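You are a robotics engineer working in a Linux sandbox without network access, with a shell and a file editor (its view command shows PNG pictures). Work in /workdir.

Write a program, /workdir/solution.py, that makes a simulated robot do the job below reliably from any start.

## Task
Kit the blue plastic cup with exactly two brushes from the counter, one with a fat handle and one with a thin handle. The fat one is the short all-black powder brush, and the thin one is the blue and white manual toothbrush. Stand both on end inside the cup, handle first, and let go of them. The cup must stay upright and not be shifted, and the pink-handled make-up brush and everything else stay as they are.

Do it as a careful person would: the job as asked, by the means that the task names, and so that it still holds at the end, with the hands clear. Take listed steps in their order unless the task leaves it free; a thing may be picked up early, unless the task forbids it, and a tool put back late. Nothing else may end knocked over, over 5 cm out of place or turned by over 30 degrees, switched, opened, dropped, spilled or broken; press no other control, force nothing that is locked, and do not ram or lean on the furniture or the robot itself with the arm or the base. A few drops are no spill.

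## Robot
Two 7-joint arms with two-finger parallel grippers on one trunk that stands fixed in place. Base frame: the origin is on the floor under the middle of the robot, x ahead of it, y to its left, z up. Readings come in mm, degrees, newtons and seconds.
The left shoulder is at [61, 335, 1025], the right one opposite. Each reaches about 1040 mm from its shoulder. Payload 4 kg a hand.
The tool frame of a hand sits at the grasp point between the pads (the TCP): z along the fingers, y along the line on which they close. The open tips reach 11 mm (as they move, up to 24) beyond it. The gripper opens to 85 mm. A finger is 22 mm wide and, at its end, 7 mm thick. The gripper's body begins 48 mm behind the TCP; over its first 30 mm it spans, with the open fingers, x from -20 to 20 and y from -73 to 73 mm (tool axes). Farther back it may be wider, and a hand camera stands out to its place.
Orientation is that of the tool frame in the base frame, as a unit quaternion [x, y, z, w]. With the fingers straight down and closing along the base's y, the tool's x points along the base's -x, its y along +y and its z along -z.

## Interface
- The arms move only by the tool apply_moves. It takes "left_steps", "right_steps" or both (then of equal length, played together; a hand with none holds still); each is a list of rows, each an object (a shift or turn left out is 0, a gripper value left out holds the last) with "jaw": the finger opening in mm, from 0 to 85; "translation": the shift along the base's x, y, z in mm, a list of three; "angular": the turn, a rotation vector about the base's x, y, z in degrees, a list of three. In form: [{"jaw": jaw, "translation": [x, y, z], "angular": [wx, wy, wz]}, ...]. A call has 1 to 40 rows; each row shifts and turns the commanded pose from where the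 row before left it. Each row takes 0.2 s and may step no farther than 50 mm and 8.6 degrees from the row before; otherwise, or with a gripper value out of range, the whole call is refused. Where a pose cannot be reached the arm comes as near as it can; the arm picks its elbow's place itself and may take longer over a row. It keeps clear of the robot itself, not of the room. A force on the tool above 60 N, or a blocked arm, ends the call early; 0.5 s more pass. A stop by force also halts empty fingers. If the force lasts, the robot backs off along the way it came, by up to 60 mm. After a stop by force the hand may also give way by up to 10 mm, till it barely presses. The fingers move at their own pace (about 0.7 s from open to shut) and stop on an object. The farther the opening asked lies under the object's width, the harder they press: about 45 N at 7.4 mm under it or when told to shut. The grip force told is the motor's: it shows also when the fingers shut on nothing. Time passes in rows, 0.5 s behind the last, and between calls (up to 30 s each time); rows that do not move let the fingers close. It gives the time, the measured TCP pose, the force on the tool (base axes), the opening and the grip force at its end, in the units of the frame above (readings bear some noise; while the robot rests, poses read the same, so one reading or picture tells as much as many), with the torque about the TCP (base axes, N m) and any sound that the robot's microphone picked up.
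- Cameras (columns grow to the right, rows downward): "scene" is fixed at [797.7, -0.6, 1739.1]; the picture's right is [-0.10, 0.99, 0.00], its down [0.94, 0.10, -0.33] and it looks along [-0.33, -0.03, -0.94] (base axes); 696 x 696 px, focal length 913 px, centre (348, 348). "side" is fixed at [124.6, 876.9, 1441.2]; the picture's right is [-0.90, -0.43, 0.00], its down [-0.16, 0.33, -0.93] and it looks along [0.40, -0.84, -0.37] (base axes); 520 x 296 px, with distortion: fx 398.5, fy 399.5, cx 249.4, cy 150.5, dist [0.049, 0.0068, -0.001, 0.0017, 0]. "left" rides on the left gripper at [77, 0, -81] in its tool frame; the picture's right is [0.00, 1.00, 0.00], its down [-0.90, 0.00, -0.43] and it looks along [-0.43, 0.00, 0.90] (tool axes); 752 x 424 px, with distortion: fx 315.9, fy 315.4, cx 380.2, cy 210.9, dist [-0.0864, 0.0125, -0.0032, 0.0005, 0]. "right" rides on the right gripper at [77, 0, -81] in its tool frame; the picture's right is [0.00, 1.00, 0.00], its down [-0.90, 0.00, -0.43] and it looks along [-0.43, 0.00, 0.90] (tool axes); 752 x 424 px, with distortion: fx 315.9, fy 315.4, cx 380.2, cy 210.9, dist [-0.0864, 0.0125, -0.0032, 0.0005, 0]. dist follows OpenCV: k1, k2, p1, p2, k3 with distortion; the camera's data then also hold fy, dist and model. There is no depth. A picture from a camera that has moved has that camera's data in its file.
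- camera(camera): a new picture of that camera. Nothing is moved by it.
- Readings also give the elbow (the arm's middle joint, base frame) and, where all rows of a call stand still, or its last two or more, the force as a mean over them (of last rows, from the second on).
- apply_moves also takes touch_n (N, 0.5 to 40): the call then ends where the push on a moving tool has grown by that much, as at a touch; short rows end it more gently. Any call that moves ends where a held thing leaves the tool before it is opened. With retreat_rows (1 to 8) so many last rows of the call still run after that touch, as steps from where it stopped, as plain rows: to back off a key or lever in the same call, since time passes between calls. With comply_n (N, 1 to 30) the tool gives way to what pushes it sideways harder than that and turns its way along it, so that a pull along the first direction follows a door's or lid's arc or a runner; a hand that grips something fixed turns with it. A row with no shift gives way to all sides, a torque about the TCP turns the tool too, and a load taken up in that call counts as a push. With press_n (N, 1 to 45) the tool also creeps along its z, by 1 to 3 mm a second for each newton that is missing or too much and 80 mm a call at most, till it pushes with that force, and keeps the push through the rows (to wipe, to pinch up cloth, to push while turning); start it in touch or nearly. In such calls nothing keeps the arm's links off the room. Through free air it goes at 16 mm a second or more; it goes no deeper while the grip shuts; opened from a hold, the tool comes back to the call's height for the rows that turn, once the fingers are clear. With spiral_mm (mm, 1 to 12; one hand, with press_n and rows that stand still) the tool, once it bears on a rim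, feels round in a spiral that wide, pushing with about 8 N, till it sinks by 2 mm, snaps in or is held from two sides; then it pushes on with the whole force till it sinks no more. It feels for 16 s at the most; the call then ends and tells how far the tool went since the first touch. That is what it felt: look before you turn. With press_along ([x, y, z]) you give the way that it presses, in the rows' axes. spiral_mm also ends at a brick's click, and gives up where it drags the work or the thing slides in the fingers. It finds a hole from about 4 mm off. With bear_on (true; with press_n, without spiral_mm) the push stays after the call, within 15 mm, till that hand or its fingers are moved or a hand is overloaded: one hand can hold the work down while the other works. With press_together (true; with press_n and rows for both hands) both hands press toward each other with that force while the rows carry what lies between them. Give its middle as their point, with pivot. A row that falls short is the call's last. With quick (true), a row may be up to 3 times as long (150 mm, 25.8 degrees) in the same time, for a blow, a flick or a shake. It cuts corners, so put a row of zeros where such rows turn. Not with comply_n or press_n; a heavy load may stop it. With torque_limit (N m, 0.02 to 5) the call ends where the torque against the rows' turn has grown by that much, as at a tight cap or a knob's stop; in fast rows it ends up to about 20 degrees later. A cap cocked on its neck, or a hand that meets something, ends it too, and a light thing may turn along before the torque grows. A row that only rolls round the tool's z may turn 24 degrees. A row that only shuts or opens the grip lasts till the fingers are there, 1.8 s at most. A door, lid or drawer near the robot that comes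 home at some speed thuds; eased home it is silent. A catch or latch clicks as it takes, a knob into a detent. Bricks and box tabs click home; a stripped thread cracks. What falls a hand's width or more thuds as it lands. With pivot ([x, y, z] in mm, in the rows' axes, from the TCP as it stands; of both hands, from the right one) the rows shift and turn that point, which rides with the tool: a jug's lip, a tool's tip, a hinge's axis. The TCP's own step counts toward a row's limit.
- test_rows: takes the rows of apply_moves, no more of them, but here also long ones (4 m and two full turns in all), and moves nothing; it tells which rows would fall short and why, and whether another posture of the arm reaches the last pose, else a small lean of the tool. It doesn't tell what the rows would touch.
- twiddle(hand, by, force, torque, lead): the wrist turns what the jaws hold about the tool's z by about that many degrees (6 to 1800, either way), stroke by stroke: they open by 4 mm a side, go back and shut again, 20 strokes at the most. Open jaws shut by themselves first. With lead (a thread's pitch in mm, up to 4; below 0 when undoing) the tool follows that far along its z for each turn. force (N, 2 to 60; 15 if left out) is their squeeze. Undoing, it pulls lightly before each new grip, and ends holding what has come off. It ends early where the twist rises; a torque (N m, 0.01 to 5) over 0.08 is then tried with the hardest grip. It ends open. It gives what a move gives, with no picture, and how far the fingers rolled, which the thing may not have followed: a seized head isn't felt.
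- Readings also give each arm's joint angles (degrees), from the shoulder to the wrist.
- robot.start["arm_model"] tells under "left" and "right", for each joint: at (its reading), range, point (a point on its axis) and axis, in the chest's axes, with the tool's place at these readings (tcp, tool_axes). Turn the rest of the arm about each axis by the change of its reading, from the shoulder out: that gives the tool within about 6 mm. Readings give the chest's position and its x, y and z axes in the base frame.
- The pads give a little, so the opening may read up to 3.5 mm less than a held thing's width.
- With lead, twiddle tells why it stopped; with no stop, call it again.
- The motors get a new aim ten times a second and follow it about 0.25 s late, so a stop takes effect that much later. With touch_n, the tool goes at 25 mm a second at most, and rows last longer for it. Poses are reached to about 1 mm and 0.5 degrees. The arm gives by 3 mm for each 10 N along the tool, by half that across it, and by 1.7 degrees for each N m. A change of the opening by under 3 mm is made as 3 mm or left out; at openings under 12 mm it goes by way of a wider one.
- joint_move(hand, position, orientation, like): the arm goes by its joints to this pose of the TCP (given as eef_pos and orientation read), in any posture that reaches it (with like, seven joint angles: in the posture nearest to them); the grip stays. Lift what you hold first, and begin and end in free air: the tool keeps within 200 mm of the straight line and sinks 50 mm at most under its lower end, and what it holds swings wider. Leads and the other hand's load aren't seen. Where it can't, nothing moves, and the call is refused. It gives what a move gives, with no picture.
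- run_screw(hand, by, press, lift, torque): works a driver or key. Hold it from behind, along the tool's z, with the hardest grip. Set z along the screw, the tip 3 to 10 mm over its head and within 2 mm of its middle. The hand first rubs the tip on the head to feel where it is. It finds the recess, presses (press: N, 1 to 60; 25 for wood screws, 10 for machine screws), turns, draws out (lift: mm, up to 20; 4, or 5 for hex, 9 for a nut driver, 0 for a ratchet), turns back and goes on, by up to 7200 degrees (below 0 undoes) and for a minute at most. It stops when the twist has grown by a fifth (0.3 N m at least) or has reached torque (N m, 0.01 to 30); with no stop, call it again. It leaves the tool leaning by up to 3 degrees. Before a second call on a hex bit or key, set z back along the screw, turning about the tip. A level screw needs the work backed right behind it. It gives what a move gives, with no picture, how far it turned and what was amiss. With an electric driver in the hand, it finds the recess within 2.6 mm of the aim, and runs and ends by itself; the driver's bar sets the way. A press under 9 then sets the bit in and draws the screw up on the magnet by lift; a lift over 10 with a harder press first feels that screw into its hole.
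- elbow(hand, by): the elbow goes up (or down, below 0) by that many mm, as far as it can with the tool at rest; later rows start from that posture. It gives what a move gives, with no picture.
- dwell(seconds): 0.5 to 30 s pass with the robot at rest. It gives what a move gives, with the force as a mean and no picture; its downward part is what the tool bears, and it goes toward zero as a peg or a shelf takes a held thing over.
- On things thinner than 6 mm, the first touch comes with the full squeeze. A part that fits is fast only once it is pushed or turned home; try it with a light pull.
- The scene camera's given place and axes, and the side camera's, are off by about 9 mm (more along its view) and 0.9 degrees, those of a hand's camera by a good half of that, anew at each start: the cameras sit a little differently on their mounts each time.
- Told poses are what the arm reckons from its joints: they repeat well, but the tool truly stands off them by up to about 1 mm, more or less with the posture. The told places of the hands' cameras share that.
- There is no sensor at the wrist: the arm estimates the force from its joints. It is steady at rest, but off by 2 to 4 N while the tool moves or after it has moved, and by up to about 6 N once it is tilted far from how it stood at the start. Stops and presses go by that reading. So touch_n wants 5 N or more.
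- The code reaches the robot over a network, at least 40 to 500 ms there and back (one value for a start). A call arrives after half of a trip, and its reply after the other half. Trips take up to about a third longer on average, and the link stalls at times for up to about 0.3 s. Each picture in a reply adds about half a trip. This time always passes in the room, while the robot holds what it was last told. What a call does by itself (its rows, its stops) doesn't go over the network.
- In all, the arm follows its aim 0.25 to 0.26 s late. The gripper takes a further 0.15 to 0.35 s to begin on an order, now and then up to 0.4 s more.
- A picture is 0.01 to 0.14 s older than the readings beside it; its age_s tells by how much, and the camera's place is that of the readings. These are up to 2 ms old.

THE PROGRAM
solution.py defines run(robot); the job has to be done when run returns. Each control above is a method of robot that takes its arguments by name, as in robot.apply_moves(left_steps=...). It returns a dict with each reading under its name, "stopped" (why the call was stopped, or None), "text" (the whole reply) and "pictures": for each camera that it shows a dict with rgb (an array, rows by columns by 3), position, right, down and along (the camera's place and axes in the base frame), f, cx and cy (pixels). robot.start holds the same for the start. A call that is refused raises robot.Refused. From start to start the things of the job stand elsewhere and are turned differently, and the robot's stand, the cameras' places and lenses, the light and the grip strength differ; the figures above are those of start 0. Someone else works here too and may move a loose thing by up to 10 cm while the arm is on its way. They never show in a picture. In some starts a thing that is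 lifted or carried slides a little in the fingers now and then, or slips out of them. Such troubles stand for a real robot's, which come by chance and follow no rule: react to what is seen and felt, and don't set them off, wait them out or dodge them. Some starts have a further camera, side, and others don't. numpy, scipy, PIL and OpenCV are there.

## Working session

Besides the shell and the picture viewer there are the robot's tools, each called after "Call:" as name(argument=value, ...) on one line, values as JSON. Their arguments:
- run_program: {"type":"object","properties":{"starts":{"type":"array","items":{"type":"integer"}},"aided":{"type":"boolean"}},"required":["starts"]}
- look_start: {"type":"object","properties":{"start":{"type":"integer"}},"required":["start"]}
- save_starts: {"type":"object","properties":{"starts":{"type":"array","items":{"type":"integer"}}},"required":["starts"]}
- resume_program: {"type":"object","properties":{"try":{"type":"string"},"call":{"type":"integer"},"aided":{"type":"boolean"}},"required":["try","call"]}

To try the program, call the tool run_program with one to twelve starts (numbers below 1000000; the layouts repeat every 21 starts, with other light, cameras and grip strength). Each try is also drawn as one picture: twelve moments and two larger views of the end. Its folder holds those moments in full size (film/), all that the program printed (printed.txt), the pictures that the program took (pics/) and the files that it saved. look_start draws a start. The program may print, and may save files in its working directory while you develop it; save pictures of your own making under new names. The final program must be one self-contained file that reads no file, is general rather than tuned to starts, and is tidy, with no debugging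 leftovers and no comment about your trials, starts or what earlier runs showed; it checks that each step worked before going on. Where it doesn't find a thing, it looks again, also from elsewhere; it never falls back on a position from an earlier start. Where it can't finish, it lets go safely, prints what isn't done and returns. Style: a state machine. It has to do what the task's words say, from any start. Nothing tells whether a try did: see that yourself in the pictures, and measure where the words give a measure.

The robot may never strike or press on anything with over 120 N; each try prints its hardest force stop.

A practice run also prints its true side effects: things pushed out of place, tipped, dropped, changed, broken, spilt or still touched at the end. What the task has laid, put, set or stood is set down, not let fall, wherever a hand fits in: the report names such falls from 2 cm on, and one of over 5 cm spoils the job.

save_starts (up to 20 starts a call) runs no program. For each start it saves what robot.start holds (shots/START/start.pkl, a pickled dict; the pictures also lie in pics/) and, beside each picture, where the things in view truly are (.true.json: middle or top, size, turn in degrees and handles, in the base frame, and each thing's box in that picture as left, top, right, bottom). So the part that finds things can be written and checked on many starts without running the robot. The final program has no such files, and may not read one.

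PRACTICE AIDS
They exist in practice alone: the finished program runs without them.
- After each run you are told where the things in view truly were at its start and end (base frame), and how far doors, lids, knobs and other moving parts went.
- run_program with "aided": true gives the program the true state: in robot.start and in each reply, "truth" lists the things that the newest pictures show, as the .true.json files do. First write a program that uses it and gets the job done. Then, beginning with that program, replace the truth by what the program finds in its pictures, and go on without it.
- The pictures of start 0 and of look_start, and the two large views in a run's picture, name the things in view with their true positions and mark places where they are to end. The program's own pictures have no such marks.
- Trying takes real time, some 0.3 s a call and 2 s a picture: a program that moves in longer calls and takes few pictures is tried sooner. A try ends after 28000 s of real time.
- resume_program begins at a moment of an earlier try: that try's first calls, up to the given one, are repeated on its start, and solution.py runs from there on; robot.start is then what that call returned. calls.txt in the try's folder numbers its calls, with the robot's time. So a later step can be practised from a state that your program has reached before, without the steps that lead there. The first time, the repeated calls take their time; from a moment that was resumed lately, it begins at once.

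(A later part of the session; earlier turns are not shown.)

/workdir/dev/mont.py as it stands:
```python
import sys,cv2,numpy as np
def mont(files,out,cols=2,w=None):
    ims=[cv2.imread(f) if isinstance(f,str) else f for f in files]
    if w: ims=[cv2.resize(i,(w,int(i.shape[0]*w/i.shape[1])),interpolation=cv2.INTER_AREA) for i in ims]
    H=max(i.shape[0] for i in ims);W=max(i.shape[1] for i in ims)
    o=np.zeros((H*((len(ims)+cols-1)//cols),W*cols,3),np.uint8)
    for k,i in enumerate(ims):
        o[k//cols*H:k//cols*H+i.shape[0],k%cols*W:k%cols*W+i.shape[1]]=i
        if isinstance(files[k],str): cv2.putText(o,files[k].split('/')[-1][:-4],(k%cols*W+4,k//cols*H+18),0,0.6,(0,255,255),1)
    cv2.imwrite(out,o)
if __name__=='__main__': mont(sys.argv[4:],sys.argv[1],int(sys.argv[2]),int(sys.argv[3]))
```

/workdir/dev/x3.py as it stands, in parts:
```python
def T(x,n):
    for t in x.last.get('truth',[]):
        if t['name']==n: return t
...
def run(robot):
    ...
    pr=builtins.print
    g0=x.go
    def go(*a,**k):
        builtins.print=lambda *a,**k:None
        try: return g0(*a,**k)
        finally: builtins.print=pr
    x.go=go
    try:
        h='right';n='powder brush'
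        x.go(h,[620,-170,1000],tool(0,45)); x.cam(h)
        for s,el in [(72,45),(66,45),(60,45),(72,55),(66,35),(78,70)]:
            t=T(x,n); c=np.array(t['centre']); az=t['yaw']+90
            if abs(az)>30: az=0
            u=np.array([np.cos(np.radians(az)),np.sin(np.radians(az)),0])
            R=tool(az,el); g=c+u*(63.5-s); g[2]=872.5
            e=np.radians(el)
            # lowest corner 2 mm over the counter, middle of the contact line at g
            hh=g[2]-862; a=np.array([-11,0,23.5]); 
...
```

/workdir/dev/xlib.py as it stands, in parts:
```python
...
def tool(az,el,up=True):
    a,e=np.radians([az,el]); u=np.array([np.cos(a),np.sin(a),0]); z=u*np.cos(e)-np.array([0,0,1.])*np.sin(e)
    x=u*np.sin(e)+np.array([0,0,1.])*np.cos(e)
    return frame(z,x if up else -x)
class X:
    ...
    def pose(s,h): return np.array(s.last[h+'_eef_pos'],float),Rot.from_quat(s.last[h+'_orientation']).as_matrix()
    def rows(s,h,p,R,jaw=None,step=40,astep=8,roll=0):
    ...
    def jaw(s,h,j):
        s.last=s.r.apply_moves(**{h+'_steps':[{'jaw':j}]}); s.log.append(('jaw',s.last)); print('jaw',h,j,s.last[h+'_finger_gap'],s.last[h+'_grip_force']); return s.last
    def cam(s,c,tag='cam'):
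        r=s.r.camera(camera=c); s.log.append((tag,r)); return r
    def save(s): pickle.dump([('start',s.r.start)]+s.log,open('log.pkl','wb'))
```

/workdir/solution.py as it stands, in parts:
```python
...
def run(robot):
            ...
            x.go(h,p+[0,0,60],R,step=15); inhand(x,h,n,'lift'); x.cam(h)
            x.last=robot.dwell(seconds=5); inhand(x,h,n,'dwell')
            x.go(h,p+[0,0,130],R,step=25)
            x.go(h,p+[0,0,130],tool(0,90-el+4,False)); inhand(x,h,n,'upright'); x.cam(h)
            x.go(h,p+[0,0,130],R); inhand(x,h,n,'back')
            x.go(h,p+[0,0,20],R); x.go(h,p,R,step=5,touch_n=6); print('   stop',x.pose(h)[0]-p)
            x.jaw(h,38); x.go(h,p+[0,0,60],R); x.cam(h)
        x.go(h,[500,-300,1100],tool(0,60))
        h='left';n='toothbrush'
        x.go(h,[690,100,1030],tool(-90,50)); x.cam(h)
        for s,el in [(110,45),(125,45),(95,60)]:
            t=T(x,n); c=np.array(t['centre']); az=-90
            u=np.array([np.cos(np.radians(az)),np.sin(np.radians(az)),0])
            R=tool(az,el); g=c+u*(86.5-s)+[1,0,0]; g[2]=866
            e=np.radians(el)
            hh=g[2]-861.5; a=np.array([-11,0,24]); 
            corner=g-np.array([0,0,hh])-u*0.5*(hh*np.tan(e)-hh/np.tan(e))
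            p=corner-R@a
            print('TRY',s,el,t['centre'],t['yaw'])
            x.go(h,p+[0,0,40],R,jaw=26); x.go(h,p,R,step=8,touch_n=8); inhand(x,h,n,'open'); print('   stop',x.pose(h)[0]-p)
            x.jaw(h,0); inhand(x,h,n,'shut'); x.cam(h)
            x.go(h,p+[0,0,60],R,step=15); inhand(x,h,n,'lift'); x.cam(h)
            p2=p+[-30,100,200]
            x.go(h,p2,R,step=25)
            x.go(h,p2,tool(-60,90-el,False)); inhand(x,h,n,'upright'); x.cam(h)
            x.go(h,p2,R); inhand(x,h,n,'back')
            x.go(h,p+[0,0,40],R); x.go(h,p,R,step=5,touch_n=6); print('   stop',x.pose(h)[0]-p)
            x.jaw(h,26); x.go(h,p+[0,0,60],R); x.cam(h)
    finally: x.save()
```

Call:
run_program(starts=[10,13,34], aided=true)

```text
start 10: the program ran to its end; ended at 167 s after 82 calls; force stops 0; side effects: none; picture: runs/006_start10/film.png
truly, at the start (base frame, mm): toothbrush middle [697.0, 93.0, 866.0], turned -11.0 degrees; beaker top [812.0, -114.0, 864.0], turned -177.0 degrees; powder brush middle [664.0, -120.0, 872.0], turned -91.0 degrees; makeup brush middle [675.0, -28.0, 876.0], turned 0.0 degrees
truly, at the end (base frame, mm): toothbrush middle [682.0, 193.0, 866.0], turned -15.0 degrees; beaker top [812.0, -114.0, 864.0], turned -177.0 degrees; powder brush middle [667.0, -119.0, 872.0], turned -92.0 degrees; makeup brush middle [675.0, -28.0, 876.0], turned 0.0 degrees; nail brush middle [900.0, 20.0, 877.0], turned -75.0 degrees; top vanity drawer middle [872.0, 80.0, 744.0], slid to 0.0 (shut 0.0, open 575.0); plastic cup middle [812.0, -114.0, 910.0], turned -177.0 degrees; hair dryer cord middle [1026.0, 218.0, 873.0]; second vanity drawer middle [872.0, 80.0, 608.0], slid to 0.0 (shut 0.0, open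 575.0)
truly, parts that move: top vanity drawer slides from 0 (shut) to 575 (open) mm: 0 at the start, 0 to 0 on the way, 0 at the end; second vanity drawer slides from 0 (shut) to 575 (open) mm: 0 at the start, 0 to 0 on the way, 0 at the end

   lift c_tool [ 2.3 -0.3 22.4] tilt 86 yaw -91.0 gap 18.3 21.8 t 13.8
   dwell c_tool [ 2.6 -0.2 22.1] tilt 86 yaw -91.0 gap 18.0 21.9 t 19.9
   upright c_tool [ 1.6  0.4 22.4] tilt 1 yaw 83.0 gap 18.0 21.7 t 26.6
   back c_tool [ 2.9 -0.1 20.6] tilt 92 yaw -91.0 gap 18.0 21.5 t 32.3
   stop [ 0.33619398 -0.60260439  2.30481605]
jaw right 38 38.0 0.2
TRY 76 35 [665.0, -120.0, 872.0] -91.0
   open c_tool [ 3.6 -0.3 24. ] tilt 86 yaw -91.0 gap 38.0 0.2 t 44.0
jaw right 0 18.0 21.8
   shut c_tool [ 2.  -0.5 24.7] tilt 86 yaw -92.0 gap 18.0 21.8 t 45.5
   lift c_tool [ 0.5 -0.  25.3] tilt 87 yaw -91.0 gap 18.0 22.0 t 47.4
   dwell c_tool [ 0.5 -0.  25.3] tilt 87 yaw -91.0 gap 18.0 21.7 t 53.5
   upright c_tool [ 1.   0.1 26.9] tilt 1 yaw 81.0 gap 18.0 21.7 t 61.9
   back c_tool [ 1.3  0.3 26.2] tilt 87 yaw -91.0 gap 18.0 21.9 t 68.3
   stop [0.6157521  0.82269564 2.11028126]
jaw right 38 38.3 0.1
TRY 110 45 [697.0, 93.0, 866.0] -11.0
   open c_tool [ 9.3  0.6 37.2] tilt 89 yaw -11.0 gap 26.4 0.0 t 86.4
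   stop [-0.1         0.30761184 -0.64873734]
jaw left 0 6.1 21.2
   shut c_tool [ 8.7  2.9 37.6] tilt 89 yaw -9.0 gap 6.1 21.2 t 87.9
   lift c_tool [ 9.3  2.8 38.3] tilt 90 yaw -2.0 gap 6.1 20.1 t 89.9
   upright c_tool [-114.9  -65.9  180.4] tilt 93 yaw 35.0 gap 0.0 16.0 t 94.4
   back c_tool [-133.    12.8  179.5] tilt 93 yaw 35.0 gap 0.0 15.6 t 96.7
   stop [0.         0.20761184 0.15126266]
jaw left 26 26.1 0.0
TRY 125 45 [655.0, 193.0, 865.0] 35.0
   open c_tool [21.1  4.6 51.8] tilt 93 yaw 35.0 gap 26.1 0.1 t 109.7
   stop [-0.2         0.80761184  0.55126266]
jaw left 0 0.0 17.6
   shut c_tool [21.1  4.6 51.8] tilt 93 yaw 35.0 gap 0.0 17.6 t 111.0
   lift c_tool [-20.9   5.1  93.2] tilt 93 yaw 35.0 gap 0.0 17.9 t 112.9
   upright c_tool [ 56.2 -55.  257.2] tilt 93 yaw 35.0 gap 0.0 17.7 t 121.6
   back c_tool [-49.4 -24.4 263.1] tilt 93 yaw 35.0 gap 0.0 18.0 t 127.9
   stop [-0.1        -0.39238816 -0.94873734]
jaw left 26 26.1 0.0
TRY 95 60 [651.0, 190.0, 865.0] 35.0
   open c_tool [-2.6 -1.9 25.6] tilt 93 yaw 35.0 gap 26.1 0.2 t 139.5
   stop [0.         0.02820323 0.71539031]
jaw left 0 8.1 21.7
   shut c_tool [-3.9  2.8 26.5] tilt 91 yaw 7.0 gap 8.1 21.7 t 140.8
   lift c_tool [-31.3 -26.2  73.3] tilt 92 yaw -2.0 gap 0.0 17.3 t 142.9
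   upright c_tool [129.9  -3.4 219.6] tilt 89 yaw -15.0 gap 0.0 17.9 t 151.5
   back c_tool [-15.9 -60.1 247. ] tilt 89 yaw -15.0 gap 0.0 17.4 t 157.9
   stop [-0.2        -0.07179677  0.81539031]
jaw left 26 26.1 0.1

start 13: the program ran to its end; ended at 150 s after 82 calls; force stops 0; side effects: none; picture: runs/006_start13/film.png
truly, at the start (base frame, mm): toothbrush middle [697.0, 93.0, 866.0], turned -11.0 degrees; beaker top [774.0, -205.0, 864.0], turned -81.0 degrees; powder brush middle [664.0, -120.0, 872.0], turned -91.0 degrees; plastic cup middle [774.0, -205.0, 910.0], turned -81.0 degrees; makeup brush middle [675.0, -28.0, 876.0], turned 0.0 degrees
truly, at the end (base frame, mm): toothbrush middle [688.0, 95.0, 866.0], turned -12.0 degrees; beaker top [774.0, -205.0, 864.0], turned -81.0 degrees; powder brush middle [663.0, -120.0, 872.0], turned -91.0 degrees; makeup brush middle [675.0, -28.0, 876.0], turned 0.0 degrees; nail brush middle [900.0, 20.0, 877.0], turned -75.0 degrees; top vanity drawer middle [872.0, 80.0, 744.0], slid to 0.0 (shut 0.0, open 575.0); plastic cup middle [774.0, -205.0, 910.0], turned -81.0 degrees; hair dryer cord middle [1026.0, 218.0, 873.0]; second vanity drawer middle [872.0, 80.0, 608.0], slid to 0.0 (shut 0.0, open 575.0); hair dryer middle [1056.0, -12.0, 889.0], turned -152.0 degrees; hairbrush middle [916.0, -250.0, 880.0], turned -82.0 degrees
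truly, parts that move: top vanity drawer slides from 0 (shut) to 575 (open) mm: 0 at the start, 0 to 0 on the way, 0 at the end; second vanity drawer slides from 0 (shut) to 575 (open) mm: 0 at the start, 0 to 0 on the way, 0 at the end; dryer switch slides from 0 (shut) to 16 (open) mm: -0 at the start, -0 to -0 on the way, -0 at the end
23.6 t 11.0
   lift c_tool [ 1.3  0.2 23. ] tilt 86 yaw -91.0 gap 18.3 24.2 t 12.5
   dwell c_tool [ 1.5 -0.6 23.2] tilt 86 yaw -91.0 gap 18.3 23.7 t 18.2
   upright c_tool [ 1.9 -0.  23.6] tilt 1 yaw 81.0 gap 18.0 23.5 t 24.6
   back c_tool [ 1.1 -0.3 23.3] tilt 86 yaw -91.0 gap 18.0 24.0 t 29.9
   stop [0.53619398 0.19739561 1.10481605]
jaw right 38 38.1 0.1
TRY 76 35 [665.0, -120.0, 872.0] -91.0
   open c_tool [ 2.7 -0.3 24.3] tilt 86 yaw -91.0 gap 38.1 0.0 t 38.6
jaw right 0 18.0 23.4
   shut c_tool [ 0.4  0.6 24. ] tilt 86 yaw -92.0 gap 18.0 23.4 t 39.8
   lift c_tool [ 0.8  0.3 24.1] tilt 86 yaw -92.0 gap 18.0 23.8 t 41.3
   dwell c_tool [ 1.  -0.  23.9] tilt 86 yaw -92.0 gap 18.0 23.5 t 47.0
   upright c_tool [ 1.1 -0.6 24.4] tilt 0 yaw 80.0 gap 18.0 23.9 t 53.3
   back c_tool [ 0.8  0.2 24.3] tilt 86 yaw -92.0 gap 18.0 24.0 t 58.7
   stop [-0.2842479   0.12269564  1.21028126]
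jaw right 38 38.4 0.1
TRY 110 45 [697.0, 93.0, 866.0] -11.0
   open c_tool [ 9.4  1.2 36.9] tilt 89 yaw -11.0 gap 26.4 0.2 t 74.5
   stop [ 0.1         0.10761184 -0.94873734]
jaw left 0 6.0 22.9
   shut c_tool [ 8.8  2.7 37.3] tilt 89 yaw -9.0 gap 6.0 22.9 t 75.7
   lift c_tool [ 9.1  3.5 37.6] tilt 89 yaw -17.0 gap 6.0 22.5 t 77.2
   upright c_tool [ 8.4  3.7 38. ] tilt 179 yaw -65.0 gap 6.0 22.1 t 85.0
   back c_tool [ 8.7  3.7 37.9] tilt 89 yaw -15.0 gap 6.0 22.1 t 90.9
   stop [-0.1        -0.59238816  0.25126266]
jaw left 26 26.1 0.0
TRY 125 45 [695.0, 93.0, 866.0] -11.0
   open c_tool [20.4  1.2 48.4] tilt 89 yaw -11.0 gap 26.1 0.1 t 100.2
   stop [ 0.4         0.90761184 -0.34873734]
jaw left 0 6.0 22.6
   shut c_tool [20.2  2.2 48.5] tilt 89 yaw -9.0 gap 6.0 22.6 t 101.5
   lift c_tool [20.3  2.9 48.2] tilt 89 yaw -9.0 gap 6.0 22.5 t 103.2
   upright c_tool [19.7  3.  49. ] tilt 179 yaw -65.0 gap 6.0 22.2 t 111.3
   back c_tool [20.2  3.3 49.2] tilt 89 yaw -13.0 gap 6.0 22.4 t 117.2
   stop [0.2        0.60761184 0.25126266]
jaw left 26 26.1 0.1
TRY 95 60 [693.0, 93.0, 866.0] -11.0
   open c_tool [-0.5 -0.1 23.7] tilt 89 yaw -11.0 gap 26.1 0.1 t 127.0
   stop [-1.1        -2.17179677 -0.98460969]
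jaw left 0 7.5 24.1
   shut c_tool [ 0.1  4.5 24.7] tilt 89 yaw -101.0 gap 7.5 24.1 t 128.2
   lift c_tool [-0.1  3.8 24.9] tilt 89 yaw -103.0 gap 7.2 24.0 t 129.8
   upright c_tool [-0.3  4.3 24.6] tilt 179 yaw -59.0 gap 7.2 24.0 t 137.7
   back c_tool [ 0.5  4.1 24.8] tilt 89 yaw -104.0 gap 7.2 23.5 t 143.6
   stop [-1.4         0.72820323 -0.18460969]
jaw left 26 26.1 0.0

start 34: the program ran to its end; ended at 160 s after 82 calls; force stops 0; side effects: none; picture: runs/006_start34/film.png
truly, at the start (base frame, mm): toothbrush middle [697.0, 93.0, 866.0], turned -11.0 degrees; beaker top [774.0, -205.0, 864.0], turned -81.0 degrees; powder brush middle [664.0, -120.0, 872.0], turned -91.0 degrees
truly, at the end (base frame, mm): toothbrush middle [760.0, 103.0, 867.0], turned -178.0 degrees; beaker top [774.0, -205.0, 864.0], turned -81.0 degrees; powder brush middle [662.0, -115.0, 872.0], turned -90.0 degrees; makeup brush middle [675.0, -28.0, 876.0], turned 0.0 degrees; nail brush middle [900.0, 20.0, 877.0], turned -75.0 degrees; top vanity drawer middle [872.0, 80.0, 744.0], slid to 0.0 (shut 0.0, open 575.0); hair dryer cord middle [1026.0, 218.0, 873.0]; plastic cup middle [774.0, -205.0, 910.0], turned -81.0 degrees; dryer switch middle [1081.0, 41.0, 903.0], slid to -0.0 (shut 0.0, open 16.0); second vanity drawer middle [872.0, 80.0, 608.0], slid to 0.0 (shut 0.0, open 575.0); hair dryer middle [1056.0, -12.0, 889.0], turned -152.0 degrees; hairbrush middle [916.0, -250.0, 880.0], turned -82.0 degrees
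truly, parts that move: top vanity drawer slides from 0 (shut) to 575 (open) mm: 0 at the start, 0 to 0 on the way, 0 at the end; second vanity drawer slides from 0 (shut) to 575 (open) mm: 0 at the start, 0 to 0 on the way, 0 at the end; dryer switch slides from 0 (shut) to 16 (open) mm: -0 at the start, -0 to -0 on the way, -0 at the end; third vanity drawer slides from 0 (shut) to 575 (open) mm: 0 at the start, 0 to 0 on the way, 0 at the end

   lift c_tool [ 1.7 -1.4 22.2] tilt 85 yaw -91.0 gap 18.0 33.6 t 13.3
   dwell c_tool [ 2.1 -1.3 22. ] tilt 85 yaw -91.0 gap 18.0 33.9 t 19.0
   upright c_tool [ 2.8  1.2 22.3] tilt 0 yaw 85.0 gap 18.0 33.7 t 25.5
   back c_tool [ 2.8 -1.3 22.1] tilt 86 yaw -91.0 gap 18.0 33.8 t 30.8
   stop [-0.36380602 -0.10260439  0.00481605]
jaw right 38 37.9 0.1
TRY 76 35 [663.0, -115.0, 872.0] -91.0
   open c_tool [ 2.8 -1.3 24.8] tilt 86 yaw -91.0 gap 37.9 0.1 t 41.0
jaw right 0 18.0 34.1
   shut c_tool [ 0.5 -1.7 24.7] tilt 86 yaw -90.0 gap 18.0 34.1 t 42.5
   lift c_tool [ 0.4 -1.3 25.5] tilt 86 yaw -90.0 gap 18.0 33.7 t 44.0
   dwell c_tool [ 0.6 -1.2 25.3] tilt 86 yaw -90.0 gap 18.0 33.6 t 49.8
   upright c_tool [ 1.4  0.3 25.1] tilt 0 yaw 100.0 gap 18.0 34.5 t 56.5
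   back c_tool [ 0.5 -1.1 25.2] tilt 87 yaw -90.0 gap 18.0 33.7 t 61.8
   stop [-0.1842479  -0.57730436  1.91028126]
jaw right 38 37.9 0.0
TRY 110 45 [697.0, 93.0, 866.0] -11.0
   open c_tool [  2.7 -62.2  31.9] tilt 89 yaw -7.0 gap 26.4 0.1 t 78.1
   stop [ 0.8        -0.09238816  0.15126266]
jaw left 0 0.0 24.5
   shut c_tool [  3.1 -62.2  31.9] tilt 89 yaw -7.0 gap 0.0 24.5 t 79.7
   lift c_tool [-39.  -63.2  74.4] tilt 89 yaw -7.0 gap 0.0 23.8 t 81.5
   upright c_tool [ 46.1  18.9 265.4] tilt 89 yaw -7.0 gap 0.0 24.6 t 89.5
   back c_tool [-68.1 -93.1 244.3] tilt 89 yaw -7.0 gap 0.0 24.4 t 95.5
   stop [0.         0.70761184 0.15126266]
jaw left 26 25.9 0.1
TRY 125 45 [761.0, 101.0, 866.0] -7.0
   open c_tool [20.   0.1 47.6] tilt 89 yaw -7.0 gap 25.9 0.0 t 105.4
   stop [-0.8         0.10761184 -0.74873734]
jaw left 0 6.0 32.6
   shut c_tool [19.7  1.7 47.9] tilt 89 yaw -8.0 gap 6.0 32.6 t 106.7
   lift c_tool [20.   1.5 48.3] tilt 89 yaw -8.0 gap 6.0 32.6 t 108.5
   upright c_tool [18.5  3.1 48.4] tilt 179 yaw -65.0 gap 6.0 31.7 t 116.7
   back c_tool [19.7  2.9 49. ] tilt 89 yaw -9.0 gap 6.0 32.3 t 124.1
   stop [-0.3         1.10761184 -0.14873734]
jaw left 26 25.9 0.1
TRY 95 60 [759.0, 102.0, 866.0] -11.0
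   open c_tool [-0.5  0.5 25.7] tilt 89 yaw -11.0 gap 25.9 0.0 t 135.9
   stop [-0.5        -1.27179677  0.81539031]
jaw left 0 6.0 32.2
   shut c_tool [-1.1  3.7 26.6] tilt 89 yaw -10.0 gap 6.0 32.2 t 137.1
   lift c_tool [-1.1  3.3 26.9] tilt 89 yaw -10.0 gap 6.0 32.3 t 138.8
   upright c_tool [-2.3  4.2 27. ] tilt 179 yaw -64.0 gap 6.0 32.1 t 147.1
   back c_tool [-0.9  4.  27.5] tilt 88 yaw -102.0 gap 6.0 32.6 t 153.3
   stop [-0.1         0.52820323  1.61539031]
jaw left 26 25.9 0.2
```

```bash
cd /workdir; for d in runs/00[6-8]*; do echo $d; cat $d/printed.txt | grep -v '^jaw' | grep -v dwell | sed 's/c_tool//; s/ t [0-9.]*$//'; done
```

```text
runs/006_start10
TRY 72 45 [664.0, -120.0, 872.0] -91.0
   open  [ 2.7  0.7 22.3] tilt 86 yaw -91.0 gap 38.0 0.1
   shut  [ 2.6 -0.4 22.3] tilt 86 yaw -91.0 gap 18.3 22.3
   lift  [ 2.3 -0.3 22.4] tilt 86 yaw -91.0 gap 18.3 21.8
   upright  [ 1.6  0.4 22.4] tilt 1 yaw 83.0 gap 18.0 21.7
   back  [ 2.9 -0.1 20.6] tilt 92 yaw -91.0 gap 18.0 21.5
   stop [ 0.33619398 -0.60260439  2.30481605]
TRY 76 35 [665.0, -120.0, 872.0] -91.0
   open  [ 3.6 -0.3 24. ] tilt 86 yaw -91.0 gap 38.0 0.2
   shut  [ 2.  -0.5 24.7] tilt 86 yaw -92.0 gap 18.0 21.8
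   lift  [ 0.5 -0.  25.3] tilt 87 yaw -91.0 gap 18.0 22.0
   upright  [ 1.   0.1 26.9] tilt 1 yaw 81.0 gap 18.0 21.7
   back  [ 1.3  0.3 26.2] tilt 87 yaw -91.0 gap 18.0 21.9
   stop [0.6157521  0.82269564 2.11028126]
TRY 110 45 [697.0, 93.0, 866.0] -11.0
   open  [ 9.3  0.6 37.2] tilt 89 yaw -11.0 gap 26.4 0.0
   stop [-0.1         0.30761184 -0.64873734]
   shut  [ 8.7  2.9 37.6] tilt 89 yaw -9.0 gap 6.1 21.2
   lift  [ 9.3  2.8 38.3] tilt 90 yaw -2.0 gap 6.1 20.1
   upright  [-114.9  -65.9  180.4] tilt 93 yaw 35.0 gap 0.0 16.0
   back  [-133.    12.8  179.5] tilt 93 yaw 35.0 gap 0.0 15.6
   stop [0.         0.20761184 0.15126266]
TRY 125 45 [655.0, 193.0, 865.0] 35.0
   open  [21.1  4.6 51.8] tilt 93 yaw 35.0 gap 26.1 0.1
   stop [-0.2         0.80761184  0.55126266]
   shut  [21.1  4.6 51.8] tilt 93 yaw 35.0 gap 0.0 17.6
   lift  [-20.9   5.1  93.2] tilt 93 yaw 35.0 gap 0.0 17.9
   upright  [ 56.2 -55.  257.2] tilt 93 yaw 35.0 gap 0.0 17.7
   back  [-49.4 -24.4 263.1] tilt 93 yaw 35.0 gap 0.0 18.0
   stop [-0.1        -0.39238816 -0.94873734]
TRY 95 60 [651.0, 190.0, 865.0] 35.0
   open  [-2.6 -1.9 25.6] tilt 93 yaw 35.0 gap 26.1 0.2
   stop [0.         0.02820323 0.71539031]
   shut  [-3.9  2.8 26.5] tilt 91 yaw 7.0 gap 8.1 21.7
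   lift  [-31.3 -26.2  73.3] tilt 92 yaw -2.0 gap 0.0 17.3
   upright  [129.9  -3.4 219.6] tilt 89 yaw -15.0 gap 0.0 17.9
   back  [-15.9 -60.1 247. ] tilt 89 yaw -15.0 gap 0.0 17.4
   stop [-0.2        -0.07179677  0.81539031]
runs/006_start13
TRY 72 45 [664.0, -120.0, 872.0] -91.0
   open  [ 1.8 -1.1 23. ] tilt 86 yaw -91.0 gap 38.1 0.0
   shut  [ 1.6  0.3 23.1] tilt 86 yaw -91.0 gap 18.3 23.6
   lift  [ 1.3  0.2 23. ] tilt 86 yaw -91.0 gap 18.3 24.2
   upright  [ 1.9 -0.  23.6] tilt 1 yaw 81.0 gap 18.0 23.5
   back  [ 1.1 -0.3 23.3] tilt 86 yaw -91.0 gap 18.0 24.0
   stop [0.53619398 0.19739561 1.10481605]
TRY 76 35 [665.0, -120.0, 872.0] -91.0
   open  [ 2.7 -0.3 24.3] tilt 86 yaw -91.0 gap 38.1 0.0
   shut  [ 0.4  0.6 24. ] tilt 86 yaw -92.0 gap 18.0 23.4
   lift  [ 0.8  0.3 24.1] tilt 86 yaw -92.0 gap 18.0 23.8
   upright  [ 1.1 -0.6 24.4] tilt 0 yaw 80.0 gap 18.0 23.9
   back  [ 0.8  0.2 24.3] tilt 86 yaw -92.0 gap 18.0 24.0
   stop [-0.2842479   0.12269564  1.21028126]
TRY 110 45 [697.0, 93.0, 866.0] -11.0
   open  [ 9.4  1.2 36.9] tilt 89 yaw -11.0 gap 26.4 0.2
   stop [ 0.1         0.10761184 -0.94873734]
   shut  [ 8.8  2.7 37.3] tilt 89 yaw -9.0 gap 6.0 22.9
   lift  [ 9.1  3.5 37.6] tilt 89 yaw -17.0 gap 6.0 22.5
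   upright  [ 8.4  3.7 38. ] tilt 179 yaw -65.0 gap 6.0 22.1
   back  [ 8.7  3.7 37.9] tilt 89 yaw -15.0 gap 6.0 22.1
   stop [-0.1        -0.59238816  0.25126266]
TRY 125 45 [695.0, 93.0, 866.0] -11.0
   open  [20.4  1.2 48.4] tilt 89 yaw -11.0 gap 26.1 0.1
   stop [ 0.4         0.90761184 -0.34873734]
   shut  [20.2  2.2 48.5] tilt 89 yaw -9.0 gap 6.0 22.6
   lift  [20.3  2.9 48.2] tilt 89 yaw -9.0 gap 6.0 22.5
   upright  [19.7  3.  49. ] tilt 179 yaw -65.0 gap 6.0 22.2
   back  [20.2  3.3 49.2] tilt 89 yaw -13.0 gap 6.0 22.4
   stop [0.2        0.60761184 0.25126266]
TRY 95 60 [693.0, 93.0, 866.0] -11.0
   open  [-0.5 -0.1 23.7] tilt 89 yaw -11.0 gap 26.1 0.1
   stop [-1.1        -2.17179677 -0.98460969]
   shut  [ 0.1  4.5 24.7] tilt 89 yaw -101.0 gap 7.5 24.1
   lift  [-0.1  3.8 24.9] tilt 89 yaw -103.0 gap 7.2 24.0
   upright  [-0.3  4.3 24.6] tilt 179 yaw -59.0 gap 7.2 24.0
   back  [ 0.5  4.1 24.8] tilt 89 yaw -104.0 gap 7.2 23.5
   stop [-1.4         0.72820323 -0.18460969]
runs/006_start34
TRY 72 45 [664.0, -120.0, 872.0] -91.0
   open  [ 1.9 -0.1 21.9] tilt 86 yaw -91.0 gap 37.9 0.0
   shut  [ 1.6 -1.2 22. ] tilt 86 yaw -91.0 gap 18.0 34.1
   lift  [ 1.7 -1.4 22.2] tilt 85 yaw -91.0 gap 18.0 33.6
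   upright  [ 2.8  1.2 22.3] tilt 0 yaw 85.0 gap 18.0 33.7
   back  [ 2.8 -1.3 22.1] tilt 86 yaw -91.0 gap 18.0 33.8
   stop [-0.36380602 -0.10260439  0.00481605]
TRY 76 35 [663.0, -115.0, 872.0] -91.0
   open  [ 2.8 -1.3 24.8] tilt 86 yaw -91.0 gap 37.9 0.1
   shut  [ 0.5 -1.7 24.7] tilt 86 yaw -90.0 gap 18.0 34.1
   lift  [ 0.4 -1.3 25.5] tilt 86 yaw -90.0 gap 18.0 33.7
   upright  [ 1.4  0.3 25.1] tilt 0 yaw 100.0 gap 18.0 34.5
   back  [ 0.5 -1.1 25.2] tilt 87 yaw -90.0 gap 18.0 33.7
   stop [-0.1842479  -0.57730436  1.91028126]
TRY 110 45 [697.0, 93.0, 866.0] -11.0
   open  [  2.7 -62.2  31.9] tilt 89 yaw -7.0 gap 26.4 0.1
   stop [ 0.8        -0.09238816  0.15126266]
   shut  [  3.1 -62.2  31.9] tilt 89 yaw -7.0 gap 0.0 24.5
   lift  [-39.  -63.2  74.4] tilt 89 yaw -7.0 gap 0.0 23.8
   upright  [ 46.1  18.9 265.4] tilt 89 yaw -7.0 gap 0.0 24.6
   back  [-68.1 -93.1 244.3] tilt 89 yaw -7.0 gap 0.0 24.4
   stop [0.         0.70761184 0.15126266]
TRY 125 45 [761.0, 101.0, 866.0] -7.0
   open  [20.   0.1 47.6] tilt 89 yaw -7.0 gap 25.9 0.0
   stop [-0.8         0.10761184 -0.74873734]
   shut  [19.7  1.7 47.9] tilt 89 yaw -8.0 gap 6.0 32.6
   lift  [20.   1.5 48.3] tilt 89 yaw -8.0 gap 6.0 32.6
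   upright  [18.5  3.1 48.4] tilt 179 yaw -65.0 gap 6.0 31.7
   back  [19.7  2.9 49. ] tilt 89 yaw -9.0 gap 6.0 32.3
   stop [-0.3         1.10761184 -0.14873734]
TRY 95 60 [759.0, 102.0, 866.0] -11.0
   open  [-0.5  0.5 25.7] tilt 89 yaw -11.0 gap 25.9 0.0
   stop [-0.5        -1.27179677  0.81539031]
   shut  [-1.1  3.7 26.6] tilt 89 yaw -10.0 gap 6.0 32.2
   lift  [-1.1  3.3 26.9] tilt 89 yaw -10.0 gap 6.0 32.3
   upright  [-2.3  4.2 27. ] tilt 179 yaw -64.0 gap 6.0 32.1
   back  [-0.9  4.  27.5] tilt 88 yaw -102.0 gap 6.0 32.6
   stop [-0.1         0.52820323  1.61539031]
```

```bash
cd /workdir; python3 - <<'E'
import cv2,numpy as np,sys
sys.path.insert(0,'dev')
from mont import mont
def z(f,x0,x1,y0,y1,k):
    im=cv2.imread(f)[y0:y1,x0:x1]
    im=(255*(im/255.)**0.55).astype(np.uint8)
    return cv2.resize(im,None,fx=k,fy=k,interpolation=cv2.INTER_CUBIC)
p='runs/004_start0/pics/'
a=z(p+'022_right.png',110,310,250,424,4); b=z(p+'026_right.png',285,485,230,404,4); c=z(p+'013_left.png',260,460,225,399,4); d=z(p+'045_left.png',310,590,20,264,2.85)
mont([a,b,c,d],'view/m.png',2)
E
```

```text
(no output)
```

View /workdir/view/m.png

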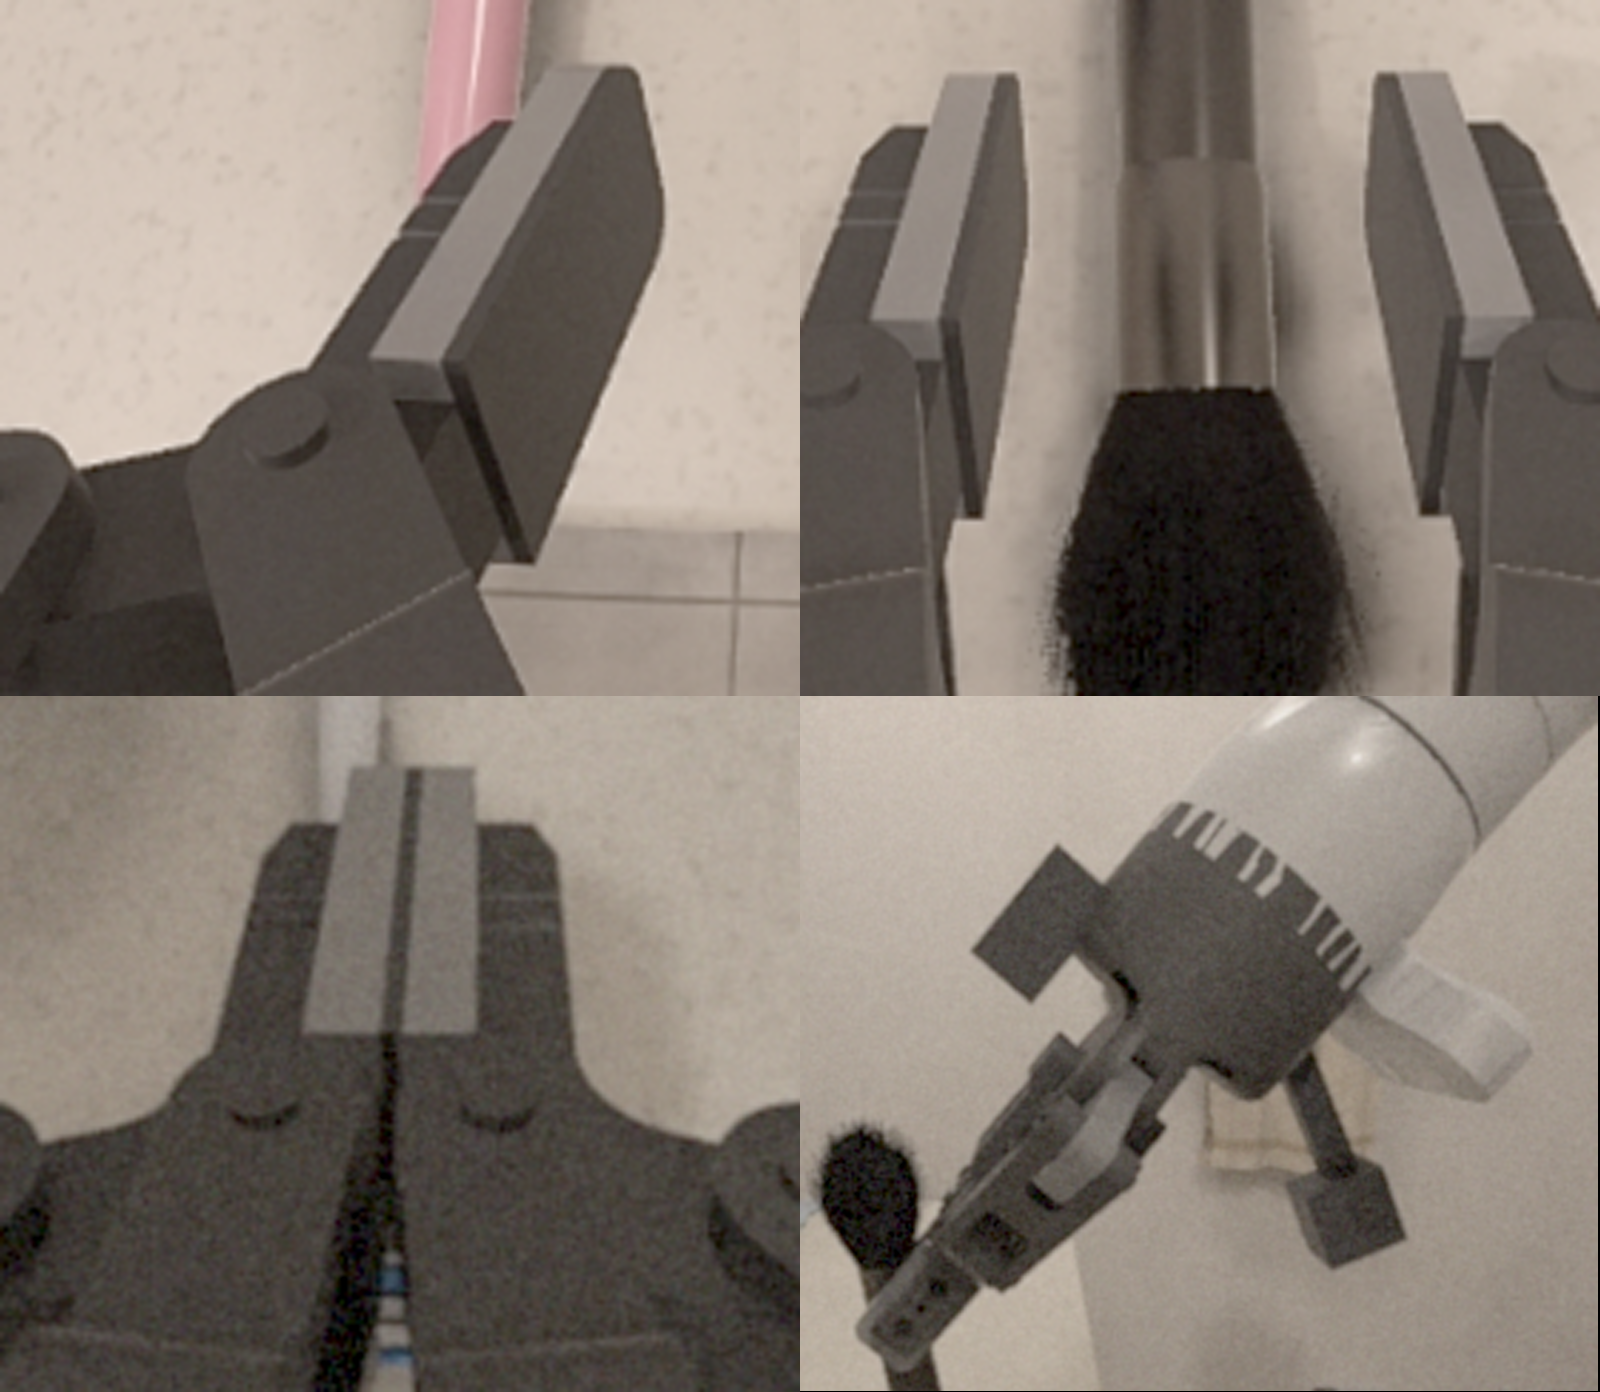

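```bash
cd /workdir; python3 - <<'E'
s=open('dev/x3.py').read()
i=s.index("    try:\n        h='right'")
s=s[:i]+'''    try:
        h='left'
        c=np.array(T(x,'beaker')['top'])
        R=tool(0,90,False)
        x.go(h,[c[0],c[1],1030],R); x.cam(h)
        for g in [0,12,20,30,40,48]:
            x.jaw(h,g); c=np.array(T(x,'beaker')['top'])
            x.go(h,[c[0],c[1],990],R); x.go(h,[c[0],c[1],990],R)
            x.go(h,[c[0],c[1],925],R,step=2,touch_n=6)
            print('gap',g,'stop',x.pose(h)[0],x.last['left_force'],T(x,'beaker'),bool(x.last['stopped']))
            x.go(h,[c[0],c[1],1000],R)
        x.go(h,[c[0],c[1],1060],R)
        x.go(h,[500,300,1100],R)
        h='right';n='powder brush'
        x.go(h,[620,-120,1000],tool(0,90,False)); x.cam(h)
        for s in [5,30,50,72,80,86,92,98,104,110,116,122,130]:
            t=T(x,n); c=np.array(t['centre']); az=0
            u=np.array([1.,0,0]); R=tool(0,90,False)
            p=c+u*(63.5-s); p[2]=887
            x.go(h,p+[0,0,30],R,jaw=45); x.go(h,p,R,step=8,touch_n=8)
            x.jaw(h,0); print('s',s,x.last['right_finger_gap'],x.pose(h)[0],T(x,n)['centre'],T(x,n)['tilt'])
            x.jaw(h,45); x.go(h,p+[0,0,30],R)
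    finally: x.save()
'''
open('dev/x5.py','w').write(s)
E
cat dev/xlib.py dev/x5.py > solution.py
```

```text
(no output)
```

Call:
run_program(starts=[15], aided=true)

```text
start 15: the program ran to its end; ended at 163 s after 101 calls; force stops 0; side effects: none; picture: runs/007_start15/film.png
truly, at the start (base frame, mm): toothbrush middle [697.0, 93.0, 866.0], turned -11.0 degrees; beaker top [610.0, 45.0, 864.0], turned 69.0 degrees; powder brush middle [664.0, -120.0, 872.0], turned -91.0 degrees; plastic cup middle [610.0, 45.0, 910.0], turned 69.0 degrees; makeup brush middle [675.0, -28.0, 876.0], turned 0.0 degrees
truly, at the end (base frame, mm): toothbrush middle [697.0, 93.0, 866.0], turned -11.0 degrees; beaker top [610.0, 45.0, 864.0], turned 69.0 degrees; powder brush middle [672.0, -125.0, 872.0], turned -97.0 degrees; makeup brush middle [675.0, -28.0, 876.0], turned 0.0 degrees; plastic cup middle [610.0, 45.0, 910.0], turned 69.0 degrees; nail brush middle [900.0, 20.0, 877.0], turned -75.0 degrees; hairbrush middle [916.0, -250.0, 880.0], turned -82.0 degrees; top vanity drawer middle [872.0, 80.0, 744.0], slid to 0.0 (shut 0.0, open 575.0); comb middle [1010.0, -270.0, 862.0], turned -95.0 degrees
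truly, parts that move: top vanity drawer slides from 0 (shut) to 575 (open) mm: 0 at the start, 0 to 0 on the way, 0 at the end; second vanity drawer slides from 0 (shut) to 575 (open) mm: 0 at the start, 0 to 0 on the way, 0 at the end
jaw left 0 0.0 22.5
gap 0 stop [610.1  45.  935.8] [-0.6, 2.3, 2.6] {'name': 'beaker', 'top': [610.0, 45.0, 864.0], 'size': [39.0, 39.0], 'yaw': 69.0} True
jaw left 12 12.0 0.1
gap 12 stop [611.   45.1 940. ] [-0.2, 0.3, 2.3] {'name': 'beaker', 'top': [610.0, 45.0, 864.0], 'size': [39.0, 39.0], 'yaw': 69.0} True
jaw left 20 19.9 0.0
gap 20 stop [610.3  44.3 941.9] [-0.4, 0.5, 2.1] {'name': 'beaker', 'top': [610.0, 45.0, 864.0], 'size': [39.0, 39.0], 'yaw': 69.0} True
jaw left 30 30.0 0.0
gap 30 stop [610.5  44.5 944.2] [0.1, 1.4, 0.9] {'name': 'beaker', 'top': [610.0, 45.0, 864.0], 'size': [39.0, 39.0], 'yaw': 69.0} True
jaw left 40 40.0 0.0
gap 40 stop [610.7  44.8 973.6] [1.0, 0.8, 2.4] {'name': 'beaker', 'top': [610.0, 45.0, 864.0], 'size': [39.0, 39.0], 'yaw': 69.0} True
jaw left 48 48.0 0.1
gap 48 stop [609.8  44.9 975.7] [-0.4, 1.3, 2.0] {'name': 'beaker', 'top': [610.0, 45.0, 864.0], 'size': [39.0, 39.0], 'yaw': 69.0} True
jaw right 0 16.8 31.1
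s 5 16.8 [ 723.1 -119.7  887.6] [664.0, -120.0, 872.0] 86
jaw right 45 45.1 0.0
jaw right 0 17.6 30.7
s 30 17.6 [ 697.4 -120.1  887.2] [664.0, -120.0, 872.0] 86
jaw right 45 45.1 0.0
jaw right 0 17.2 30.8
s 50 17.2 [ 677.9 -120.1  887.2] [664.0, -120.0, 872.0] 86
jaw right 45 44.9 0.0
jaw right 0 18.0 30.7
s 72 18.0 [ 655.7 -120.3  887.1] [664.0, -120.0, 872.0] 86
jaw right 45 44.9 0.0
jaw right 0 18.4 31.1
s 80 18.4 [ 647.  -119.9  886.8] [664.0, -120.0, 872.0] 86
jaw right 45 45.1 0.1
jaw right 0 22.3 30.9
s 86 22.3 [ 641.4 -120.3  886.7] [664.0, -120.0, 872.0] 86
jaw right 45 44.9 0.0
jaw right 0 26.4 30.2
s 92 26.4 [ 635.  -119.6  886.3] [664.0, -120.0, 872.0] 86
jaw right 45 44.9 0.1
jaw right 0 30.0 30.7
s 98 30.0 [ 629.4 -120.1  887.1] [664.0, -120.0, 872.0] 86
jaw right 45 45.1 0.1
jaw right 0 30.4 30.5
s 104 30.4 [ 623.2 -119.7  887.1] [664.0, -120.0, 872.0] 86
jaw right 45 44.9 0.0
jaw right 0 30.4 30.6
s 110 30.4 [ 617.6 -119.8  887.6] [664.0, -120.0, 872.0] 86
jaw right 45 44.9 0.1
jaw right 0 30.4 31.1
s 116 30.4 [ 611.8 -120.3  886. ] [664.0, -120.0, 872.0] 86
jaw right 45 44.9 0.1
jaw right 0 29.5 31.3
s 122 29.5 [ 605.7 -119.6  887. ] [665.0, -120.0, 872.0] 86
jaw right 45 45.1 0.0
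jaw right 0 0.0 23.8
s 130 0.0 [ 598.3 -119.9  886.9] [672.0, -125.0, 872.0] 86
jaw right 45 44.9 0.1
```

```bash
cd /workdir; cat runs/007*/printed.txt | grep -v '^jaw'
```

```text
gap 0 stop [610.1  45.  935.8] [-0.6, 2.3, 2.6] {'name': 'beaker', 'top': [610.0, 45.0, 864.0], 'size': [39.0, 39.0], 'yaw': 69.0} True
gap 12 stop [611.   45.1 940. ] [-0.2, 0.3, 2.3] {'name': 'beaker', 'top': [610.0, 45.0, 864.0], 'size': [39.0, 39.0], 'yaw': 69.0} True
gap 20 stop [610.3  44.3 941.9] [-0.4, 0.5, 2.1] {'name': 'beaker', 'top': [610.0, 45.0, 864.0], 'size': [39.0, 39.0], 'yaw': 69.0} True
gap 30 stop [610.5  44.5 944.2] [0.1, 1.4, 0.9] {'name': 'beaker', 'top': [610.0, 45.0, 864.0], 'size': [39.0, 39.0], 'yaw': 69.0} True
gap 40 stop [610.7  44.8 973.6] [1.0, 0.8, 2.4] {'name': 'beaker', 'top': [610.0, 45.0, 864.0], 'size': [39.0, 39.0], 'yaw': 69.0} True
gap 48 stop [609.8  44.9 975.7] [-0.4, 1.3, 2.0] {'name': 'beaker', 'top': [610.0, 45.0, 864.0], 'size': [39.0, 39.0], 'yaw': 69.0} True
s 5 16.8 [ 723.1 -119.7  887.6] [664.0, -120.0, 872.0] 86
s 30 17.6 [ 697.4 -120.1  887.2] [664.0, -120.0, 872.0] 86
s 50 17.2 [ 677.9 -120.1  887.2] [664.0, -120.0, 872.0] 86
s 72 18.0 [ 655.7 -120.3  887.1] [664.0, -120.0, 872.0] 86
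s 80 18.4 [ 647.  -119.9  886.8] [664.0, -120.0, 872.0] 86
s 86 22.3 [ 641.4 -120.3  886.7] [664.0, -120.0, 872.0] 86
s 92 26.4 [ 635.  -119.6  886.3] [664.0, -120.0, 872.0] 86
s 98 30.0 [ 629.4 -120.1  887.1] [664.0, -120.0, 872.0] 86
s 104 30.4 [ 623.2 -119.7  887.1] [664.0, -120.0, 872.0] 86
s 110 30.4 [ 617.6 -119.8  887.6] [664.0, -120.0, 872.0] 86
s 116 30.4 [ 611.8 -120.3  886. ] [664.0, -120.0, 872.0] 86
s 122 29.5 [ 605.7 -119.6  887. ] [665.0, -120.0, 872.0] 86
s 130 0.0 [ 598.3 -119.9  886.9] [672.0, -125.0, 872.0] 86
```

```bash
cd /workdir; python3 - <<'E'
s=open('dev/x3.py').read()
i=s.index("    try:\n        h='right'")
s=s[:i]+'''    try:
        a=x.rows('left',np.array([680,170,1090.]),tool(-15,50),astep=8.4); b=x.rows('right',np.array([680,-170,1090.]),tool(15,50),astep=8.4)
        n=max(len(a),len(b)); a+=[{}]*(n-len(a)); b+=[{}]*(n-len(b))
        x.last=robot.apply_moves(left_steps=a,right_steps=b); x.log.append(('go',x.last))
        x.cam('left'); x.cam('right')
        x.last=robot.apply_moves(left_steps=[{'jaw':25}],right_steps=[{'jaw':25}]); x.log.append(('jaw',x.last))
        x.cam('left'); x.cam('right'); x.cam('scene')
    finally: x.save()
'''
open('dev/x6.py','w').write(s)
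E
cat dev/xlib.py dev/x6.py > solution.py
```

```text
(no output)
```

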